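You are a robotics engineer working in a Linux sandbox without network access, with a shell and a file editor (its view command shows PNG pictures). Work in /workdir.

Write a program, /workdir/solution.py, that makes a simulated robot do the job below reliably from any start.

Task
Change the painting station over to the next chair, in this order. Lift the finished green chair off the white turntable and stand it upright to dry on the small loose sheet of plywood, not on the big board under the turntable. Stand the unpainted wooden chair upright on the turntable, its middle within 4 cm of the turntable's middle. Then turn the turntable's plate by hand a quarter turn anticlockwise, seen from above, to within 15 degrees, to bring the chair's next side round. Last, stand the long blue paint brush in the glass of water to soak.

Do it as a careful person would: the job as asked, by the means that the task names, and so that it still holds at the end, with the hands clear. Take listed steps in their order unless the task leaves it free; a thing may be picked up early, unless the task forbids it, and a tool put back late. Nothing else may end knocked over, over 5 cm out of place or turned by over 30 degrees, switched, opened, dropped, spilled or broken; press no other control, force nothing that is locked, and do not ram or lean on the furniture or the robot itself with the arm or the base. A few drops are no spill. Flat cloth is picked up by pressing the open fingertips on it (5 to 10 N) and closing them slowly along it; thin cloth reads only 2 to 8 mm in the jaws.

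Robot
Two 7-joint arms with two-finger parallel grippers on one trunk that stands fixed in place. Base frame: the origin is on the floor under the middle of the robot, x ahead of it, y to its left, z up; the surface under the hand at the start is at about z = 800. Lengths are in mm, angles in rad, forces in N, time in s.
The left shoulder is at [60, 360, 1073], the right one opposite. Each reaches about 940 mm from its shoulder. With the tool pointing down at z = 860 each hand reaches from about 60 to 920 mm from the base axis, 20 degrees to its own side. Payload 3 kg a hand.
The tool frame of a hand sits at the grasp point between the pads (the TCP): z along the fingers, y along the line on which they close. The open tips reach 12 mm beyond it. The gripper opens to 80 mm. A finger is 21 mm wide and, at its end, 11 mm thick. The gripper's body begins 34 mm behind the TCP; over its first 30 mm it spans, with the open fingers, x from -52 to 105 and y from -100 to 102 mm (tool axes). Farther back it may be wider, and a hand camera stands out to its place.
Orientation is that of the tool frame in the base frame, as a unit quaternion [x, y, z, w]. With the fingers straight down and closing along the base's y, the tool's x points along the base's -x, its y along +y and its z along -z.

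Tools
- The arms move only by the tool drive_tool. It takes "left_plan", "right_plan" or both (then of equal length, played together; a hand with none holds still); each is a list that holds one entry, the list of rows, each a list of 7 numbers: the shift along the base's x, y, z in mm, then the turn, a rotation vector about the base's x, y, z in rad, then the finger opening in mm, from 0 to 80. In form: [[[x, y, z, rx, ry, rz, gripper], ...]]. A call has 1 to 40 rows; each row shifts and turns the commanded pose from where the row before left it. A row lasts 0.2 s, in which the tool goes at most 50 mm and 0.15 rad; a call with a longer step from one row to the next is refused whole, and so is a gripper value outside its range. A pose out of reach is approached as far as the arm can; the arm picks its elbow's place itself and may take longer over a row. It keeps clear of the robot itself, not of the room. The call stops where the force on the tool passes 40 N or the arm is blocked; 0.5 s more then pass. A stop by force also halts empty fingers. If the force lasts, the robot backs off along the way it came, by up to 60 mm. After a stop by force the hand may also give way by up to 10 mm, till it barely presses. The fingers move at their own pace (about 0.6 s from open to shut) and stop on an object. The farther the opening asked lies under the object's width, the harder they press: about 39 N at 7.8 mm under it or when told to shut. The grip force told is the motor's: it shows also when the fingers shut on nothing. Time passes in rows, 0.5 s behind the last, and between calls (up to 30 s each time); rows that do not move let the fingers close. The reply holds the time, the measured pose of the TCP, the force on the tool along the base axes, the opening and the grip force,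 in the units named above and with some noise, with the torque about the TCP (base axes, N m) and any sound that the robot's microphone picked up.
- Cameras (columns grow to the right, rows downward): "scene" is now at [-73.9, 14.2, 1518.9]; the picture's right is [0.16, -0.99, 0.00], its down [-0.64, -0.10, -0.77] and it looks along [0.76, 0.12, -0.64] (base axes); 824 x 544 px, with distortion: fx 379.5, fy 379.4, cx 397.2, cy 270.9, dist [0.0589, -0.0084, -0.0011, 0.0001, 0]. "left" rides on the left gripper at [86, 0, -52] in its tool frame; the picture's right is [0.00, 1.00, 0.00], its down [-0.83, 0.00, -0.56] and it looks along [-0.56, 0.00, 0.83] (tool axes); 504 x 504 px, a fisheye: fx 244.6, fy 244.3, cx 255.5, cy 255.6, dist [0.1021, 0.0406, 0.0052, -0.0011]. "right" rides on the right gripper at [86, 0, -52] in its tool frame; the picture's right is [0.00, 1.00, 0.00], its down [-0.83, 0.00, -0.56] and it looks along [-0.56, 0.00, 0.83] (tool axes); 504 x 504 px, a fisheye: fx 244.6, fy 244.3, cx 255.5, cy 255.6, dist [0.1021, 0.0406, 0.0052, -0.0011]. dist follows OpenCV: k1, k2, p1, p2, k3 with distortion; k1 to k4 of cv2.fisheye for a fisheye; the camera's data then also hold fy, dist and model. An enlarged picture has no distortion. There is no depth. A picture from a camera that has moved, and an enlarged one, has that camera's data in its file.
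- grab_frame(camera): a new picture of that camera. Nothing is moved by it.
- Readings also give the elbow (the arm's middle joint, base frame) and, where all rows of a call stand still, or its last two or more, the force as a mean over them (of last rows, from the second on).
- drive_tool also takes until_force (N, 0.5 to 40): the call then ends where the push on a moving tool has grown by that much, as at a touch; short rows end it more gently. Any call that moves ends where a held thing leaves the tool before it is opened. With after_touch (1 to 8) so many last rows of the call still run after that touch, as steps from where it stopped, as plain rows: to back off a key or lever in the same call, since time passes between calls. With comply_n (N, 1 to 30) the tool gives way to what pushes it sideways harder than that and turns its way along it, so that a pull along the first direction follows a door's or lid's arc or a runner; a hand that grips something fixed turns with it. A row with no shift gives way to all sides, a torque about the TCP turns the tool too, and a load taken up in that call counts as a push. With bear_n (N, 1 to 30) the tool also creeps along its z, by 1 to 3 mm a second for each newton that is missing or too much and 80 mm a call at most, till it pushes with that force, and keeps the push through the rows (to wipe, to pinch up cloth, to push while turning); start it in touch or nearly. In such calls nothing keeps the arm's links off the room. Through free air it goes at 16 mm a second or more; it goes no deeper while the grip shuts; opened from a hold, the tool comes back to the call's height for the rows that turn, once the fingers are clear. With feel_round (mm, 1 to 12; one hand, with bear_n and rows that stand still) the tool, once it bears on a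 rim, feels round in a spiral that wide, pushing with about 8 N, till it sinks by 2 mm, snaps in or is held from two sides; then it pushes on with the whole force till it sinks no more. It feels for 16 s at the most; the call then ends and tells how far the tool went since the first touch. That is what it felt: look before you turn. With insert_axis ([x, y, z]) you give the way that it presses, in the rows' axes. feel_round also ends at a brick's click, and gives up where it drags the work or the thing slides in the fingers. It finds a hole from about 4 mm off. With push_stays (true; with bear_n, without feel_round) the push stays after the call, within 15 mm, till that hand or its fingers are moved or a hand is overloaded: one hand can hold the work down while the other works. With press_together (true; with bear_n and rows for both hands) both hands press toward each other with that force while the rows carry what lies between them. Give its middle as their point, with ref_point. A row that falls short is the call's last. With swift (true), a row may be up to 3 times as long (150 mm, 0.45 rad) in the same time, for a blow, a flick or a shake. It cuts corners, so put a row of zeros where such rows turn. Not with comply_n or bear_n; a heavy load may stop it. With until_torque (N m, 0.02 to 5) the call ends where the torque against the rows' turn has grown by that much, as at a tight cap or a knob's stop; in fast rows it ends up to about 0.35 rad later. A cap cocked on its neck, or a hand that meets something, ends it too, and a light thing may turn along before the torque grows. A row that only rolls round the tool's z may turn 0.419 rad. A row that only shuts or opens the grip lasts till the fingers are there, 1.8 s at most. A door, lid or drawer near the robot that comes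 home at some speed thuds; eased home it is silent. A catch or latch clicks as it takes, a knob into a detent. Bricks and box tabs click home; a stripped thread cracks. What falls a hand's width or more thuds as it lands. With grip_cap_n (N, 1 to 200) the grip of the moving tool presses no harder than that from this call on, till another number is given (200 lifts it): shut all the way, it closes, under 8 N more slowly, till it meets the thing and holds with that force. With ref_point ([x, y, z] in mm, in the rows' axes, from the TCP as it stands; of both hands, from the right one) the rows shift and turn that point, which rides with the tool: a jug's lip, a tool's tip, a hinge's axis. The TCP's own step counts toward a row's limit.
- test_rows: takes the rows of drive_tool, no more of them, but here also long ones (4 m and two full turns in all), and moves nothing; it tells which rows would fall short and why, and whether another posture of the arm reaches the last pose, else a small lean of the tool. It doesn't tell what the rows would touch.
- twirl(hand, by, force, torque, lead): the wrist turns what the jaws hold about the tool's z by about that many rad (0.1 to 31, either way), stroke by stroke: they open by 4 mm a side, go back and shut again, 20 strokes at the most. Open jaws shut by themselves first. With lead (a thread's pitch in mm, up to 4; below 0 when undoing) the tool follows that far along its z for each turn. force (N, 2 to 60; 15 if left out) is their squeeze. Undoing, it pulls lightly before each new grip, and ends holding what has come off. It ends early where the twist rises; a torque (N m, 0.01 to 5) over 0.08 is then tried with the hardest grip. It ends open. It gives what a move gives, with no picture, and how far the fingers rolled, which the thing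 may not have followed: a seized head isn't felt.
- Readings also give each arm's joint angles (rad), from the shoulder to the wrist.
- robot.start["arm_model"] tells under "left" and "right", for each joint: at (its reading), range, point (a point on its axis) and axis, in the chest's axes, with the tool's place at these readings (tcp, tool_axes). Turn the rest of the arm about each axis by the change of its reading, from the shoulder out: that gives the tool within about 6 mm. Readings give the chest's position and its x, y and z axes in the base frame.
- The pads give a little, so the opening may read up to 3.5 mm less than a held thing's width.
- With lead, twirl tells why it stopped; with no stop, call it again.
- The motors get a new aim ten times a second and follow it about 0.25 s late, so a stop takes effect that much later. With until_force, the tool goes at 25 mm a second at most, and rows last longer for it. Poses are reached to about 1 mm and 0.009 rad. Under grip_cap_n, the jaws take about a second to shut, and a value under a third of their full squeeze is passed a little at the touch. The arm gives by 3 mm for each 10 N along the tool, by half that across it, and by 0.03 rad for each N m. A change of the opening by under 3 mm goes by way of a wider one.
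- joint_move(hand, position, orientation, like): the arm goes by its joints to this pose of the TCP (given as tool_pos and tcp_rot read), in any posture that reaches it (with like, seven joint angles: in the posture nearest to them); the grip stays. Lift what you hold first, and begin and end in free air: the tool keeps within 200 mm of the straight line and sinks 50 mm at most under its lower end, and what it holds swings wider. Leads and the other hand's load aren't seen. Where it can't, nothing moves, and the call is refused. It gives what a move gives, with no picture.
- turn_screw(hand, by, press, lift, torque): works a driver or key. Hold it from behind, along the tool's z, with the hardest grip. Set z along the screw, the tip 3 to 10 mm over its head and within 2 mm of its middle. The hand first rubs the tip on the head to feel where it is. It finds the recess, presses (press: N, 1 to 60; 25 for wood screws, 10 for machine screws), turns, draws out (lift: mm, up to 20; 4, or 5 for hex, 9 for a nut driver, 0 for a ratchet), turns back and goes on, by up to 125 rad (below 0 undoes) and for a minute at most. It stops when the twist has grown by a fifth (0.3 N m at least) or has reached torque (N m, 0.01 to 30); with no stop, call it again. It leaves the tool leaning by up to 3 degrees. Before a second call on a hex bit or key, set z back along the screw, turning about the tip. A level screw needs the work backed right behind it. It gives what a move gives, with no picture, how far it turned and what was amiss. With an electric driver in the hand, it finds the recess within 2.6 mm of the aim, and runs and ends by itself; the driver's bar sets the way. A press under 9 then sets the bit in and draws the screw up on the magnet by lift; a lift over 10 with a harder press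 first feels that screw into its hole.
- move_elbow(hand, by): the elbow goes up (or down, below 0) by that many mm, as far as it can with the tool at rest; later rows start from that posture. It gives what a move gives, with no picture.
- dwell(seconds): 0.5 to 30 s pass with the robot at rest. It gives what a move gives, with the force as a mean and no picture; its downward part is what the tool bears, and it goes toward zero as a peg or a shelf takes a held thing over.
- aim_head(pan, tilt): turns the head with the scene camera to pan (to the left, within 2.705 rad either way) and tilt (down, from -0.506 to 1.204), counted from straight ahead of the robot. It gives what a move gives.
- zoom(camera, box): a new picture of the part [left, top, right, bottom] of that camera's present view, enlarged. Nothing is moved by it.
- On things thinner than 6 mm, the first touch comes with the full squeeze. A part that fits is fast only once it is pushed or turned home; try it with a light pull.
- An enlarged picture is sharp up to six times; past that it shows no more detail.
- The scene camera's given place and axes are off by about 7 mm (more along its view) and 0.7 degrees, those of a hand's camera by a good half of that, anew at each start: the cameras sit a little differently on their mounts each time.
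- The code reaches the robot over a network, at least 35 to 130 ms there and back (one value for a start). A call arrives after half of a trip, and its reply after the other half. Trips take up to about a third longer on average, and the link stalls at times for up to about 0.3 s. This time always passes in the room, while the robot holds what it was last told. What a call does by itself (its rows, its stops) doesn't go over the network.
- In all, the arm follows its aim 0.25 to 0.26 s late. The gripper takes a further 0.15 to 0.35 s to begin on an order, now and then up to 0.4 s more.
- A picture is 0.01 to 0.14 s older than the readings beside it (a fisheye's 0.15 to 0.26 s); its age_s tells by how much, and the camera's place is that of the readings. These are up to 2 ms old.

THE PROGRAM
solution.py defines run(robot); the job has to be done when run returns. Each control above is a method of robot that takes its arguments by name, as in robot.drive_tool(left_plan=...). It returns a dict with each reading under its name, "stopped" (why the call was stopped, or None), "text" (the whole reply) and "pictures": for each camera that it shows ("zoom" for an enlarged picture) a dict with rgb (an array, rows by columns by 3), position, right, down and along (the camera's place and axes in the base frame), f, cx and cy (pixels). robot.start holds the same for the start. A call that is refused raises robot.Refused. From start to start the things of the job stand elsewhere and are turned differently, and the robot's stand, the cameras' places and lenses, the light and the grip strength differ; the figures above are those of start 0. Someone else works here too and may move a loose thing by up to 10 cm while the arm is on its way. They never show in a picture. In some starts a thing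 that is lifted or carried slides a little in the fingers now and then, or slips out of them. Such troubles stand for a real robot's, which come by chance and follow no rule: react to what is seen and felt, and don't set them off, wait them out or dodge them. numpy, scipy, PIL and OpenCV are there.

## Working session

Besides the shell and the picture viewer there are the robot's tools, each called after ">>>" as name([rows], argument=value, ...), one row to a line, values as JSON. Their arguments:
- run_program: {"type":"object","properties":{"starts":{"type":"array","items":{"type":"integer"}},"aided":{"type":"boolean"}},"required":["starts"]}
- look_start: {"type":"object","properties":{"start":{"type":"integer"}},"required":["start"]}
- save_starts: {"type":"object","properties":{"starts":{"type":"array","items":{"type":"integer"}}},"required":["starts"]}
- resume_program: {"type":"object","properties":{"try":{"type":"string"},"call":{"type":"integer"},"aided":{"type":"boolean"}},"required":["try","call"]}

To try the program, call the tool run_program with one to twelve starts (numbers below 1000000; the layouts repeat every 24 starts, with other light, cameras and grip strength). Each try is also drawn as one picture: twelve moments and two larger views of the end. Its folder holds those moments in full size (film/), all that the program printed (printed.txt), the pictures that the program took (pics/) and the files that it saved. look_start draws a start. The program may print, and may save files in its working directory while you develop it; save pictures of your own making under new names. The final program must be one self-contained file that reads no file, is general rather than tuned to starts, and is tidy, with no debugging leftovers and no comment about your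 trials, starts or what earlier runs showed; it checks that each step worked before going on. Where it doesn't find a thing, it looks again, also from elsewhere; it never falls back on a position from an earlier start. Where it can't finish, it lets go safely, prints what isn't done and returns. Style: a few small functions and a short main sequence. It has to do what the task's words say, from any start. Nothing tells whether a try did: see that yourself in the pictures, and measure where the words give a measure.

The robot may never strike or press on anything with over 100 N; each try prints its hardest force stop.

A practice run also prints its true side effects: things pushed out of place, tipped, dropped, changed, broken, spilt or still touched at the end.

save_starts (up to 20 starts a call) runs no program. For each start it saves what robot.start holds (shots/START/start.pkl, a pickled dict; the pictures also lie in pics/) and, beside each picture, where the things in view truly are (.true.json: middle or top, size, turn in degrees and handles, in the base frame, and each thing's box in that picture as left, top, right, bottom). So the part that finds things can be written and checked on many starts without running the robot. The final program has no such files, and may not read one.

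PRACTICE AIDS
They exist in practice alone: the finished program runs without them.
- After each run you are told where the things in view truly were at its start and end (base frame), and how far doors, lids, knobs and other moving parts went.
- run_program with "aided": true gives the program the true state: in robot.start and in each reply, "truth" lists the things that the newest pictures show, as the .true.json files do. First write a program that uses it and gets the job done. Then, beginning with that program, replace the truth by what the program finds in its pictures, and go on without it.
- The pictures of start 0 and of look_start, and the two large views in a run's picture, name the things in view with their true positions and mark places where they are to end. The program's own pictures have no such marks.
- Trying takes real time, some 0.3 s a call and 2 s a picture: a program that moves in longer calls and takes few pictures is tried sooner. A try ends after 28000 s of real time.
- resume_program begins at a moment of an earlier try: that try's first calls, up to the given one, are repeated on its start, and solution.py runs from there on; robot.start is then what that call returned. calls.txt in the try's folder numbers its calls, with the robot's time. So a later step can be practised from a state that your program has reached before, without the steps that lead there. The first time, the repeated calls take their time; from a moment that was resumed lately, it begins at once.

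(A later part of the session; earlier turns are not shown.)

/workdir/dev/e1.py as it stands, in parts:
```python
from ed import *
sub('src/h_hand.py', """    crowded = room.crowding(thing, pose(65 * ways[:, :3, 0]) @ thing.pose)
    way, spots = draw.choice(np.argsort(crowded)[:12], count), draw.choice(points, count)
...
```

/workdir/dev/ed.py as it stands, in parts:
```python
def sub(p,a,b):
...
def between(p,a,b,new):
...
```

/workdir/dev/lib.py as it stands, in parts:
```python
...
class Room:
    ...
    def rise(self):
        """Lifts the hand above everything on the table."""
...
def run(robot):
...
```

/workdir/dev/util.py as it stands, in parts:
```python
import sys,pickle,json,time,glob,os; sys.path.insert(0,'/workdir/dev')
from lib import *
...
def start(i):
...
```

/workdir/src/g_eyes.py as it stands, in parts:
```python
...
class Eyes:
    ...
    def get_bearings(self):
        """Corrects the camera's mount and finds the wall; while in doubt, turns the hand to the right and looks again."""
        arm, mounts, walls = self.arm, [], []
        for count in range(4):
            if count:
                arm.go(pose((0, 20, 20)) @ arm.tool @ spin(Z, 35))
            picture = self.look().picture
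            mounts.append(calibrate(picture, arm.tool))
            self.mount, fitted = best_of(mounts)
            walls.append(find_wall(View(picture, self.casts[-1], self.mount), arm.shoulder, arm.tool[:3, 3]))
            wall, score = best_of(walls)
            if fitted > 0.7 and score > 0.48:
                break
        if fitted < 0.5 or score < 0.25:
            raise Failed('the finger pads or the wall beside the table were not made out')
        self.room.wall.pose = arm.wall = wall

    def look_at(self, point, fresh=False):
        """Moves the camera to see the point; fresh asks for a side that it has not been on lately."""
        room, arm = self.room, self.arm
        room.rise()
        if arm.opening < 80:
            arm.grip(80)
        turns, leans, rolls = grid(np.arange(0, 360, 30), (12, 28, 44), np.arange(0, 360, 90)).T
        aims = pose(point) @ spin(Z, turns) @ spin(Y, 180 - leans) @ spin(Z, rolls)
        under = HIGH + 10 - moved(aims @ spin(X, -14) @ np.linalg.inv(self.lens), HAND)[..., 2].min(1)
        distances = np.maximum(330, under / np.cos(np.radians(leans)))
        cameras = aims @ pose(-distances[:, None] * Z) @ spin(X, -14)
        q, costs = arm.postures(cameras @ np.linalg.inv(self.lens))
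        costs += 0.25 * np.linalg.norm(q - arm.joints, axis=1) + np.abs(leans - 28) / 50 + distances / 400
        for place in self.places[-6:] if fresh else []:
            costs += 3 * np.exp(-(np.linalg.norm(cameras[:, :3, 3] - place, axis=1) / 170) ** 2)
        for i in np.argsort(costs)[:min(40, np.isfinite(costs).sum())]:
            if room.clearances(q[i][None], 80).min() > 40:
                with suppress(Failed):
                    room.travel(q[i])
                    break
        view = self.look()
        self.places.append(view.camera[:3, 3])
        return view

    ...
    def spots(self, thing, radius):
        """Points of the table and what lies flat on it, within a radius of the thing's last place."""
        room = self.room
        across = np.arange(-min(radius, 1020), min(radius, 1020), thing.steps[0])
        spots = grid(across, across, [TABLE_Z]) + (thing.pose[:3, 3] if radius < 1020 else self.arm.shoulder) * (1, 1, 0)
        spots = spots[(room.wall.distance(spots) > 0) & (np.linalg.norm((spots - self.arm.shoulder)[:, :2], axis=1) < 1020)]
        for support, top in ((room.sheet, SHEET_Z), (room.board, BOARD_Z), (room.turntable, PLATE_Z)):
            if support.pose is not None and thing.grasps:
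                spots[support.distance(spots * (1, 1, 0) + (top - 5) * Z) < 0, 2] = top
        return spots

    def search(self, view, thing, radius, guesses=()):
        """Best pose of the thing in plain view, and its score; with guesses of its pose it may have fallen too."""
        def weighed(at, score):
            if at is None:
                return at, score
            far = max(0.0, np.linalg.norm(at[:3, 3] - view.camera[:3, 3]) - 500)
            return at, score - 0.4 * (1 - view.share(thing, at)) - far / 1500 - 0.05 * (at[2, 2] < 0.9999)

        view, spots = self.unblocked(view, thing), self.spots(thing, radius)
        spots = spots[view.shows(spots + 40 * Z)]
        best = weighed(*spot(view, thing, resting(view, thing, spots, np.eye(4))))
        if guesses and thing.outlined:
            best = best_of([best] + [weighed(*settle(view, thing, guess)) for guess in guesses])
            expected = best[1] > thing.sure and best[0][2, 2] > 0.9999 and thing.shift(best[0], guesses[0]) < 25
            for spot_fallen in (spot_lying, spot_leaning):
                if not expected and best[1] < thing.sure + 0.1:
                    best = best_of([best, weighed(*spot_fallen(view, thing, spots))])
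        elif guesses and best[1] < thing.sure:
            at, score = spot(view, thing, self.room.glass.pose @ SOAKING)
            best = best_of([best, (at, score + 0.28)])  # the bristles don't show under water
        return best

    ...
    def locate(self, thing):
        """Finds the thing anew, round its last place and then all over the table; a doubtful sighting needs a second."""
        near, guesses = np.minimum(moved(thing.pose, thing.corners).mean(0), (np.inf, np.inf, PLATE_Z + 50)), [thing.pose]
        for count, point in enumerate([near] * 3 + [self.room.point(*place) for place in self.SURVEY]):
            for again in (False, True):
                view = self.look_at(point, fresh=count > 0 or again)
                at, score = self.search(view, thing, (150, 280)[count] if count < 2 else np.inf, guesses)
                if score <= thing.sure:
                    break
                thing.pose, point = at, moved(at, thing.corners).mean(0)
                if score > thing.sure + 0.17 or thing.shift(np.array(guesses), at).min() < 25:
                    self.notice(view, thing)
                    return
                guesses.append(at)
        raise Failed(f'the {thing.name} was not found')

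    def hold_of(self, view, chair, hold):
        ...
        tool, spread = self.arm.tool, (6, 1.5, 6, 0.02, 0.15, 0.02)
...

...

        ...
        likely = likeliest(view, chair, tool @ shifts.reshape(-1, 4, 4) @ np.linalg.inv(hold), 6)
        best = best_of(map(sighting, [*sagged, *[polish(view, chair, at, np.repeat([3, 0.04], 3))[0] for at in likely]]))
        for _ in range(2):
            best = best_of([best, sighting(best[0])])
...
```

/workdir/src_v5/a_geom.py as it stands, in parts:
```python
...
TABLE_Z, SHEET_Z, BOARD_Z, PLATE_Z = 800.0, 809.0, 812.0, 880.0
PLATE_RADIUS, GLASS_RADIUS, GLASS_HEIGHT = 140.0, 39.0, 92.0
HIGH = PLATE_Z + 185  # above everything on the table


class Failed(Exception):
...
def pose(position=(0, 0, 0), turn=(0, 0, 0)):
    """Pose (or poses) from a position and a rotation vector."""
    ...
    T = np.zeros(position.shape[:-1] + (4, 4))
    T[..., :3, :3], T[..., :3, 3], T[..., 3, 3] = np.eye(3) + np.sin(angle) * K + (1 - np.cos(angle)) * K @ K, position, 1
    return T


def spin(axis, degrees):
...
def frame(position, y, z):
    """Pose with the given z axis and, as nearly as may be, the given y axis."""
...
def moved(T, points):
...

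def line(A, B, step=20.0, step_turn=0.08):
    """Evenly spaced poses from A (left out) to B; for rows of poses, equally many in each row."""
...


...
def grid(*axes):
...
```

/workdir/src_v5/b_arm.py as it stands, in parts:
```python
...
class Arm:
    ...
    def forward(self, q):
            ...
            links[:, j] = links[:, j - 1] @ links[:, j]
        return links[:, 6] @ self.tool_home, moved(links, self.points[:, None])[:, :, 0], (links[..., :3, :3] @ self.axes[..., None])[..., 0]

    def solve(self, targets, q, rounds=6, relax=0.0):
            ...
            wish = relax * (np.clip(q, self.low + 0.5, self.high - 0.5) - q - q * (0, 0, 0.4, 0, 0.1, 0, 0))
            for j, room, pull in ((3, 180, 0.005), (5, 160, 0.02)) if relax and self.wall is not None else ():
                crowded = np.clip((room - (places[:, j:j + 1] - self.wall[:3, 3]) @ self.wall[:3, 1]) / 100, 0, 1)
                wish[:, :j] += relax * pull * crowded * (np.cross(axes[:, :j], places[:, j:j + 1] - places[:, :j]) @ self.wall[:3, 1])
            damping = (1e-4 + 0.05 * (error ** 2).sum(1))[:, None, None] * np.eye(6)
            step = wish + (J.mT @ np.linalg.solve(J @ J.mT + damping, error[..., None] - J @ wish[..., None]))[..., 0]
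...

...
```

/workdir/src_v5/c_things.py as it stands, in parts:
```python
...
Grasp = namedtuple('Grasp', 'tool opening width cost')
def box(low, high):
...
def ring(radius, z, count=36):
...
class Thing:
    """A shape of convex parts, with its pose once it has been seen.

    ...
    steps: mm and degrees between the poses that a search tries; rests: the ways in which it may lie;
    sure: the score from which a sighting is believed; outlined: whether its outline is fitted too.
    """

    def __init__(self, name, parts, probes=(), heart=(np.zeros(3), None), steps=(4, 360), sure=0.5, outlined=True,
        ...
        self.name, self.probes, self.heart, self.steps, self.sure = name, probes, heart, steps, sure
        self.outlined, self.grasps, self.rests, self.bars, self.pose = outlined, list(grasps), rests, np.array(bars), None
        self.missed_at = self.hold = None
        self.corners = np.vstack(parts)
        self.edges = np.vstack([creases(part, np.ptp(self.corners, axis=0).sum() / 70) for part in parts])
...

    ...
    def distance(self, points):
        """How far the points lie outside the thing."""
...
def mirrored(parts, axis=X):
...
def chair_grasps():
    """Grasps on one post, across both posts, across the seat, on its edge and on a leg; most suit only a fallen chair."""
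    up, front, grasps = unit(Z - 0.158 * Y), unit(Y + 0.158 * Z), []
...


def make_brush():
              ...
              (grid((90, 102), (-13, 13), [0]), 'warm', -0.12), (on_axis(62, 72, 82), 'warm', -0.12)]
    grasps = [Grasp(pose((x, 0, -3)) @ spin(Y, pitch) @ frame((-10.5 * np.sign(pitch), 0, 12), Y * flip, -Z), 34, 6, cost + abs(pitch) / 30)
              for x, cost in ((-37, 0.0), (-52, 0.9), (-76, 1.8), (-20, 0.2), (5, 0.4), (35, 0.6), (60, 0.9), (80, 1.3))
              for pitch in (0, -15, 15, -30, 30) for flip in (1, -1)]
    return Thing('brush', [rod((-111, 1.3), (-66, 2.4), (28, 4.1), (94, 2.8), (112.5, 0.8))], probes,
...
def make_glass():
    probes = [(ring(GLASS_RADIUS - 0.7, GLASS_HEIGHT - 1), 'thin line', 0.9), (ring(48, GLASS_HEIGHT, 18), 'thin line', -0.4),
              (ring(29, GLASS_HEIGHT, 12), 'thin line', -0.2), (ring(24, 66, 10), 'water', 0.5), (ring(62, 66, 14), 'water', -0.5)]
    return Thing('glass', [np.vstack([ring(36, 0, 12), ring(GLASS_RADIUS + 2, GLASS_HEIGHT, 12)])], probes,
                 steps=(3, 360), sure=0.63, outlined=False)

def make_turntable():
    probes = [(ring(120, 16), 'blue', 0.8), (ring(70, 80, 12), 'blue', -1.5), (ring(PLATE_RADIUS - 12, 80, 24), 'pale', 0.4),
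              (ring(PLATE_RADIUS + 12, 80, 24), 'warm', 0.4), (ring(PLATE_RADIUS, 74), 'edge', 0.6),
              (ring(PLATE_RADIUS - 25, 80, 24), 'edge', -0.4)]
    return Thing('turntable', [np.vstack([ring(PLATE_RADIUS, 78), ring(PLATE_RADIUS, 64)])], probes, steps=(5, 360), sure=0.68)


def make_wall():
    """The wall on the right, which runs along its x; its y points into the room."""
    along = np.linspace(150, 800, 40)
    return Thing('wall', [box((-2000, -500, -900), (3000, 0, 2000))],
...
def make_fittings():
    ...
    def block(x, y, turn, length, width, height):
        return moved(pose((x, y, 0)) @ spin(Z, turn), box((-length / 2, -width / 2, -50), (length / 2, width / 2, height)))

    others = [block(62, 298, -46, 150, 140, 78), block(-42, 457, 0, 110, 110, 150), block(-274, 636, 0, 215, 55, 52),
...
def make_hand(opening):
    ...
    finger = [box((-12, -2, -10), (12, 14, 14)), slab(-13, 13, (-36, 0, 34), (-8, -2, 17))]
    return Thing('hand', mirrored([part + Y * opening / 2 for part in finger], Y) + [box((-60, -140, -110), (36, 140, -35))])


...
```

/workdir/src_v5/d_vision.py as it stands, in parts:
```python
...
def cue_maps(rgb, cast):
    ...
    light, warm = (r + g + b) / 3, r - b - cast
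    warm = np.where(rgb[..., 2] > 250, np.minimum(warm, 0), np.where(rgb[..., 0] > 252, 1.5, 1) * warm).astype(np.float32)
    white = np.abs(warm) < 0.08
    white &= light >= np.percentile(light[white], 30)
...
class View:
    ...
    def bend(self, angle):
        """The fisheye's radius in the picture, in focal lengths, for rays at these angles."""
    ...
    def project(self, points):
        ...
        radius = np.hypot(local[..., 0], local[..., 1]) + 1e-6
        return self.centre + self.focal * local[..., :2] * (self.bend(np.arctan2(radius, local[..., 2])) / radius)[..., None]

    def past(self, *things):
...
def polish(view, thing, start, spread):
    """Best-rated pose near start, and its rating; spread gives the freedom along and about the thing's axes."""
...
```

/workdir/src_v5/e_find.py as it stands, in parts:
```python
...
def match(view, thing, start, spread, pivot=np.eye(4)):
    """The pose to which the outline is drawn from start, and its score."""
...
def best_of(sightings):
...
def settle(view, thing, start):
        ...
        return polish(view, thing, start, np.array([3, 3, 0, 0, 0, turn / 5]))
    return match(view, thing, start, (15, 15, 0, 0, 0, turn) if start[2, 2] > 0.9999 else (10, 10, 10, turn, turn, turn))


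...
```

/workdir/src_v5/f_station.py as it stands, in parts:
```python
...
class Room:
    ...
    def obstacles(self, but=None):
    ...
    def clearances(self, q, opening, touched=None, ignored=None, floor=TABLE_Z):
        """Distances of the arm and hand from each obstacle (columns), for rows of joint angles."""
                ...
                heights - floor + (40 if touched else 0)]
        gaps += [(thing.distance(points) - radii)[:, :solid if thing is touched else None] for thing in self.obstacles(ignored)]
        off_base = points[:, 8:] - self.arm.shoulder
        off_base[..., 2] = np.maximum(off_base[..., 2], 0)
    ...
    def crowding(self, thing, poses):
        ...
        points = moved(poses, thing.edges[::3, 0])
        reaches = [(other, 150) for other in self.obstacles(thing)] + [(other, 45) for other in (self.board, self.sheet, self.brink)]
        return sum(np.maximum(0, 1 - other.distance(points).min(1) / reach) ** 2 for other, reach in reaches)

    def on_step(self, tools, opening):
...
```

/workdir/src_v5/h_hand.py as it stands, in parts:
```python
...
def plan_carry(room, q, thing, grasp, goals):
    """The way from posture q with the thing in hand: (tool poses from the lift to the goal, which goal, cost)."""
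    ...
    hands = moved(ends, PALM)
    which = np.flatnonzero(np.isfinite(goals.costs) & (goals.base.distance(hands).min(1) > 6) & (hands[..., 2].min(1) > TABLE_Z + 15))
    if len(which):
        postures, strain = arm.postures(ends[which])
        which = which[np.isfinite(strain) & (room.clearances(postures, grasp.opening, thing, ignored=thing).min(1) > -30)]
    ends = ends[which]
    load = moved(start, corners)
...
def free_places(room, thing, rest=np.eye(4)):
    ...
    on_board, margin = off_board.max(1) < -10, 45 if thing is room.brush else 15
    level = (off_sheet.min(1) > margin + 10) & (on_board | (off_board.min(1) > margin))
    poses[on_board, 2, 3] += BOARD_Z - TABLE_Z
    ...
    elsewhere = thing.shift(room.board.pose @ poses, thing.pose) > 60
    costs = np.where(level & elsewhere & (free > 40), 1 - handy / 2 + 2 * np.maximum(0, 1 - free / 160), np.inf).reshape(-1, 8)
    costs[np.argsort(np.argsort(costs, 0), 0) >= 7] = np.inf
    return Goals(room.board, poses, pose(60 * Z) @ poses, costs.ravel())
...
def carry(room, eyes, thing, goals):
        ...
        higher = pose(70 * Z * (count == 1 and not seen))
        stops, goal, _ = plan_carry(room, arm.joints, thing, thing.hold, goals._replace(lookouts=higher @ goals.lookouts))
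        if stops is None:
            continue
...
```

```bash
cd /workdir/dev; (OMP_NUM_THREADS=1 timeout 500 python t9.py "range(0,24,4)" > /tmp/t9_before.txt 2>&1); cat > /tmp/e2.py <<'E'
import sys; sys.path.insert(0,'/workdir/dev')
from ed import *
sub('src/a_geom.py','''    T[..., :3, :3], T[..., :3, 3], T[..., 3, 3] = np.eye(3) + np.sin(angle) * K + (1 - np.cos(angle)) * K @ K, position, 1
''','''    T[..., :3, :3] = np.eye(3) + np.sin(angle) * K + (1 - np.cos(angle)) * K @ K
    T[..., :3, 3], T[..., 3, 3] = position, 1
''')
sub('src/b_arm.py','''        return links[:, 6] @ self.tool_home, moved(links, self.points[:, None])[:, :, 0], (links[..., :3, :3] @ self.axes[..., None])[..., 0]
''','''        places, axes = moved(links, self.points[:, None])[:, :, 0], (links[..., :3, :3] @ self.axes[..., None])[..., 0]
        return links[:, 6] @ self.tool_home, places, axes
''')
sub('src/b_arm.py','''            for j, room, pull in ((3, 180, 0.005), (5, 160, 0.02)) if relax and self.wall is not None else ():
                crowded = np.clip((room - (places[:, j:j + 1] - self.wall[:3, 3]) @ self.wall[:3, 1]) / 100, 0, 1)
                wish[:, :j] += relax * pull * crowded * (np.cross(axes[:, :j], places[:, j:j + 1] - places[:, :j]) @ self.wall[:3, 1])
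''','''            for j, margin, pull in ((3, 180, 0.005), (5, 160, 0.02)) if relax and self.wall is not None else ():
                joint, outward = places[:, j:j + 1], self.wall[:3, 1]
                crowded = np.clip((margin - (joint - self.wall[:3, 3]) @ outward) / 100, 0, 1)
                wish[:, :j] += relax * pull * crowded * (np.cross(axes[:, :j], joint - places[:, :j]) @ outward)
''')
sub('src/c_things.py','''        self.outlined, self.grasps, self.rests, self.bars, self.pose = outlined, list(grasps), rests, np.array(bars), None
        self.missed_at = self.hold = None
''','''        self.outlined, self.grasps, self.rests, self.bars = outlined, list(grasps), rests, np.array(bars)
        self.pose = self.missed_at = self.hold = None
''')
sub('src/c_things.py','''    sure: the score from which a sighting is believed; outlined: whether its outline is fitted too.
''','''    sure: the score from which a sighting is believed; outlined: whether its outline is fitted too;
    bars: ends of its straight members, along which the picture's edges should run.
''')
sub('src/c_things.py','''"""Grasps on one post, across both posts, across the seat, on its edge and on a leg; most suit only a fallen chair."""''',
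 '''"""Grasps on one post, across both, across the seat, on its edge and on a leg; most suit only a fallen chair."""''')
sub('src/c_things.py','''    grasps = [Grasp(pose((x, 0, -3)) @ spin(Y, pitch) @ frame((-10.5 * np.sign(pitch), 0, 12), Y * flip, -Z), 34, 6, cost + abs(pitch) / 30)
''','''    grasps = [Grasp(pose((x, 0, -3)) @ spin(Y, pitch) @ frame((-10.5 * np.sign(pitch), 0, 12), Y * flip, -Z),
                    34, 6, cost + abs(pitch) / 30)
''')
sub('src/c_things.py','''    probes = [(ring(GLASS_RADIUS - 0.7, GLASS_HEIGHT - 1), 'thin line', 0.9), (ring(48, GLASS_HEIGHT, 18), 'thin line', -0.4),
              (ring(29, GLASS_HEIGHT, 12), 'thin line', -0.2), (ring(24, 66, 10), 'water', 0.5), (ring(62, 66, 14), 'water', -0.5)]
''','''    probes = [(ring(GLASS_RADIUS - 0.7, GLASS_HEIGHT - 1), 'thin line', 0.9),
              (ring(48, GLASS_HEIGHT, 18), 'thin line', -0.4), (ring(29, GLASS_HEIGHT, 12), 'thin line', -0.2),
              (ring(24, 66, 10), 'water', 0.5), (ring(62, 66, 14), 'water', -0.5)]
''')
between('src/c_things.py',"    probes = [(ring(120, 16), 'blue', 0.8)","\n\ndef make_wall",'''    probes = [(ring(120, 16), 'blue', 0.8), (ring(70, 80, 12), 'blue', -1.5),
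              (ring(PLATE_RADIUS - 12, 80, 24), 'pale', 0.4), (ring(PLATE_RADIUS + 12, 80, 24), 'warm', 0.4),
              (ring(PLATE_RADIUS, 74), 'edge', 0.6), (ring(PLATE_RADIUS - 25, 80, 24), 'edge', -0.4)]
    plate = np.vstack([ring(PLATE_RADIUS, 78), ring(PLATE_RADIUS, 64)])
    return Thing('turntable', [plate], probes, steps=(5, 360), sure=0.68)
''')
sub('src/c_things.py','''        return moved(pose((x, y, 0)) @ spin(Z, turn), box((-length / 2, -width / 2, -50), (length / 2, width / 2, height)))
''','''        corners = box((-length / 2, -width / 2, -50), (length / 2, width / 2, height))
        return moved(pose((x, y, 0)) @ spin(Z, turn), corners)
''')
sub('src/c_things.py','''    return Thing('hand', mirrored([part + Y * opening / 2 for part in finger], Y) + [box((-60, -140, -110), (36, 140, -35))])
''','''    body = box((-60, -140, -110), (36, 140, -35))
    return Thing('hand', mirrored([part + Y * opening / 2 for part in finger], Y) + [body])
''')
sub('src/d_vision.py','''    warm = np.where(rgb[..., 2] > 250, np.minimum(warm, 0), np.where(rgb[..., 0] > 252, 1.5, 1) * warm).astype(np.float32)
''','''    blue_clipped, red_clipped = rgb[..., 2] > 250, rgb[..., 0] > 252
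    warm = np.where(blue_clipped, np.minimum(warm, 0), np.where(red_clipped, 1.5, 1) * warm).astype(np.float32)
''')
sub('src/d_vision.py','''        return self.centre + self.focal * local[..., :2] * (self.bend(np.arctan2(radius, local[..., 2])) / radius)[..., None]
''','''        scale = self.bend(np.arctan2(radius, local[..., 2])) / radius
        return self.centre + self.focal * local[..., :2] * scale[..., None]
''')
sub('src/e_find.py','''    return match(view, thing, start, (15, 15, 0, 0, 0, turn) if start[2, 2] > 0.9999 else (10, 10, 10, turn, turn, turn))
''','''    return match(view, thing, start, (15, 15, 0, 0, 0, turn) if level(start) else (10, 10, 10, turn, turn, turn))
''')
sub('src/f_station.py','''        gaps += [(thing.distance(points) - radii)[:, :solid if thing is touched else None] for thing in self.obstacles(ignored)]
''','''        for thing in self.obstacles(ignored):
            gaps.append((thing.distance(points) - radii)[:, :solid if thing is touched else None])
''')
sub('src/f_station.py','''        reaches = [(other, 150) for other in self.obstacles(thing)] + [(other, 45) for other in (self.board, self.sheet, self.brink)]
''','''        reaches = [(other, 150) for other in self.obstacles(thing)]
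        reaches += [(other, 45) for other in (self.board, self.sheet, self.brink)]
''')
sub('src/g_eyes.py','''"""Corrects the camera's mount and finds the wall; while in doubt, turns the hand to the right and looks again."""''',
 '''"""Corrects the camera's mount and finds the wall; while in doubt, it turns right and looks again."""''')
sub('src/g_eyes.py','''        room = self.room
        across = np.arange(-min(radius, 1020), min(radius, 1020), thing.steps[0])
        spots = grid(across, across, [TABLE_Z]) + (thing.pose[:3, 3] if radius < 1020 else self.arm.shoulder) * (1, 1, 0)
        spots = spots[(room.wall.distance(spots) > 0) & (np.linalg.norm((spots - self.arm.shoulder)[:, :2], axis=1) < 1020)]
''','''        room, shoulder = self.room, self.arm.shoulder
        across = np.arange(-min(radius, REACH), min(radius, REACH), thing.steps[0])
        spots = grid(across, across, [TABLE_Z]) + (thing.pose[:3, 3] if radius < REACH else shoulder) * (1, 1, 0)
        spots = spots[(room.wall.distance(spots) > 0) & (np.linalg.norm((spots - shoulder)[:, :2], axis=1) < REACH)]
''')
sub('src/a_geom.py','''HIGH = PLATE_Z + 185  # above everything on the table
''','''HIGH = PLATE_Z + 185  # above everything on the table
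REACH = 1020  # how far from the shoulder things are sought
''')
sub('src/g_eyes.py','''"""Finds the thing anew, round its last place and then all over the table; a doubtful sighting needs a second."""
        near, guesses = np.minimum(moved(thing.pose, thing.corners).mean(0), (np.inf, np.inf, PLATE_Z + 50)), [thing.pose]
''','''"""Finds the thing anew, round its last place and then all over; a doubtful sighting needs a second one."""
        near = np.minimum(moved(thing.pose, thing.corners).mean(0), (np.inf, np.inf, PLATE_Z + 50))
        guesses = [thing.pose]
''')
sub('src/g_eyes.py','''        best = best_of(map(sighting, [*sagged, *[polish(view, chair, at, np.repeat([3, 0.04], 3))[0] for at in likely]]))
''','''        polished = [polish(view, chair, at, np.repeat([3, 0.04], 3))[0] for at in likely]
        best = best_of(map(sighting, [*sagged, *polished]))
''')
sub('src/g_eyes.py','0.05 * (at[2, 2] < 0.9999)','0.05 * (not level(at))')
sub('src/g_eyes.py','best[0][2, 2] > 0.9999 and','level(best[0]) and')
sub('src/a_geom.py','''def line(A, B,''','''def level(T):
    return T[2, 2] > 0.9999


def line(A, B,''')
sub('src/h_hand.py','''    which = np.flatnonzero(np.isfinite(goals.costs) & (goals.base.distance(hands).min(1) > 6) & (hands[..., 2].min(1) > TABLE_Z + 15))
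    if len(which):
        postures, strain = arm.postures(ends[which])
        which = which[np.isfinite(strain) & (room.clearances(postures, grasp.opening, thing, ignored=thing).min(1) > -30)]
''','''    roomy = (goals.base.distance(hands).min(1) > 6) & (hands[..., 2].min(1) > TABLE_Z + 15)
    which = np.flatnonzero(np.isfinite(goals.costs) & roomy)
    if len(which):
        postures, strain = arm.postures(ends[which])
        gaps = room.clearances(postures, grasp.opening, thing, ignored=thing).min(1)
        which = which[np.isfinite(strain) & (gaps > -30)]
''')
sub('src/h_hand.py','''    costs = np.where(level & elsewhere & (free > 40), 1 - handy / 2 + 2 * np.maximum(0, 1 - free / 160), np.inf).reshape(-1, 8)
''','''    costs = 1 - handy / 2 + 2 * np.maximum(0, 1 - free / 160)
    costs = np.where(even & elsewhere & (free > 40), costs, np.inf).reshape(-1, 8)
''')
sub('src/h_hand.py',"    level = (off_sheet.min(1)","    even = (off_sheet.min(1)")
sub('src/h_hand.py','''        stops, goal, _ = plan_carry(room, arm.joints, thing, thing.hold, goals._replace(lookouts=higher @ goals.lookouts))
''','''        raised = goals._replace(lookouts=higher @ goals.lookouts)
        stops, goal, _ = plan_carry(room, arm.joints, thing, thing.hold, raised)
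''')
E
python /tmp/e2.py; cd ..; grep -n '\blevel' src/*.py
```

```text
src/a_geom.py:79:def level(T):
src/a_geom.py:92:def hoisted(T, points, level):
src/a_geom.py:93:    """The poses raised, where need be, till none of their points is under the level."""
src/a_geom.py:94:    return pose(np.maximum(0, level - moved(T, points)[..., 2].min(-1))[..., None] * Z) @ T
src/c_things.py:17:def slab(x0, x1, *levels):
src/c_things.py:18:    """Corners of a part from x0 to x1 wide, given by levels (z, least y, greatest y)."""
src/c_things.py:19:    return np.array([(x, y, z) for x in (x0, x1) for z, *ys in levels for y in ys], float)
src/e_find.py:29:    """Refines a likely pose and returns it with its score; a level pose stays level."""
src/e_find.py:33:    return match(view, thing, start, (15, 15, 0, 0, 0, turn) if level(start) else (10, 10, 10, turn, turn, turn))
src/g_eyes.py:88:            return at, score - 0.4 * (1 - view.share(thing, at)) - far / 1500 - 0.05 * (not level(at))
src/g_eyes.py:95:            expected = best[1] > thing.sure and level(best[0]) and thing.shift(best[0], guesses[0]) < 25
src/h_hand.py:35:        level = max(moved(lookouts, corners)[..., 2].min(), floor + 55 + extra)
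src/h_hand.py:36:        lift = pose(aside * away) @ hoisted(start, corners, level)
src/m_main.py:5:def standing(chair, level):
src/m_main.py:6:    return chair.pose[2, 2] > 0.98 and abs(chair.pose[2, 3] - level) < 12
```

```bash
cd /workdir; sed -i 's/def level(T)/def is_level(T)/' src/a_geom.py; sed -i 's/if level(start)/if is_level(start)/' src/e_find.py; sed -i 's/not level(at)/not is_level(at)/; s/and level(best/and is_level(best/' src/g_eyes.py
python - <<'E'
import sys; sys.path.insert(0,'/workdir/dev')
from ed import *
sub('src/m_main.py','''        room.rise()''','''        with suppress(Failed):
            room.rise()''')
E
sh dev/dbg.sh; awk '{ if (length($0)>120) print FILENAME": "FNR": "$0 }' src/*.py; cd dev; OMP_NUM_THREADS=1 timeout 500 python t9.py "range(0,24,4)" > /tmp/t9_after.txt 2>&1; cat /tmp/t9_before.txt | cut -c1-220; echo; cat /tmp/t9_after.txt | cut -c1-220
```

```text
0 gr>pl w67 63 t30 cl19 c3.1 2s | wo>tu w67 128 t66 cl18 c2.8 6s | br>gl w6 -37 t0 cl38 c0.7 2s
4 gr>pl w8 136 t46 cl7 c1.7 4s | wo>tu w8 140 t31 cl11 c1.1 4s | br>gl w6 -37 t0 cl38 c0.6 3s
8 gr>pl w8 140 t31 cl11 c1.9 4s | wo>tu w8 140 t31 cl11 c1.0 3s | br>gl w6 -20 t0 cl8 c3.5 4s
12 gr>pl w8 145 t9 cl12 c1.2 4s | wo>tu w8 140 t31 cl11 c1.8 3s | br>gl w6 -37 t0 cl21 c0.9 4s
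16 gr>pl w67 141 t39 cl10 c2.1 5s | wo>tu w8 145 t9 cl12 c2.0 3s | br>gl w6 -37 t0 cl18 c3.6 4s
20 gr>pl w67 141 t39 cl10 c2.1 5s | wo>tu w8 140 t31 cl11 c1.2 4s | br>gl w6 -30 t15 cl31 c1.5 3s

0 gr>pl w67 63 t30 cl19 c3.1 3s | wo>tu w67 128 t66 cl18 c2.8 6s | br>gl w6 -37 t0 cl38 c0.7 2s
4 gr>pl w8 136 t46 cl7 c1.7 4s | wo>tu w8 140 t31 cl11 c1.1 4s | br>gl w6 -37 t0 cl38 c0.6 3s
8 gr>pl w8 140 t31 cl11 c1.9 3s | wo>tu w8 140 t31 cl11 c1.0 3s | br>gl w6 -20 t0 cl8 c3.5 4s
12 gr>pl w8 145 t9 cl12 c1.2 3s | wo>tu w8 140 t31 cl11 c1.8 3s | br>gl w6 -37 t0 cl21 c0.9 3s
16 gr>pl w67 141 t39 cl10 c2.1 4s | wo>tu w8 145 t9 cl12 c2.0 2s | br>gl w6 -37 t0 cl18 c3.6 3s
20 gr>pl w67 141 t39 cl10 c2.1 4s | wo>tu w8 140 t31 cl11 c1.2 3s | br>gl w6 -30 t15 cl31 c1.5 3s
```

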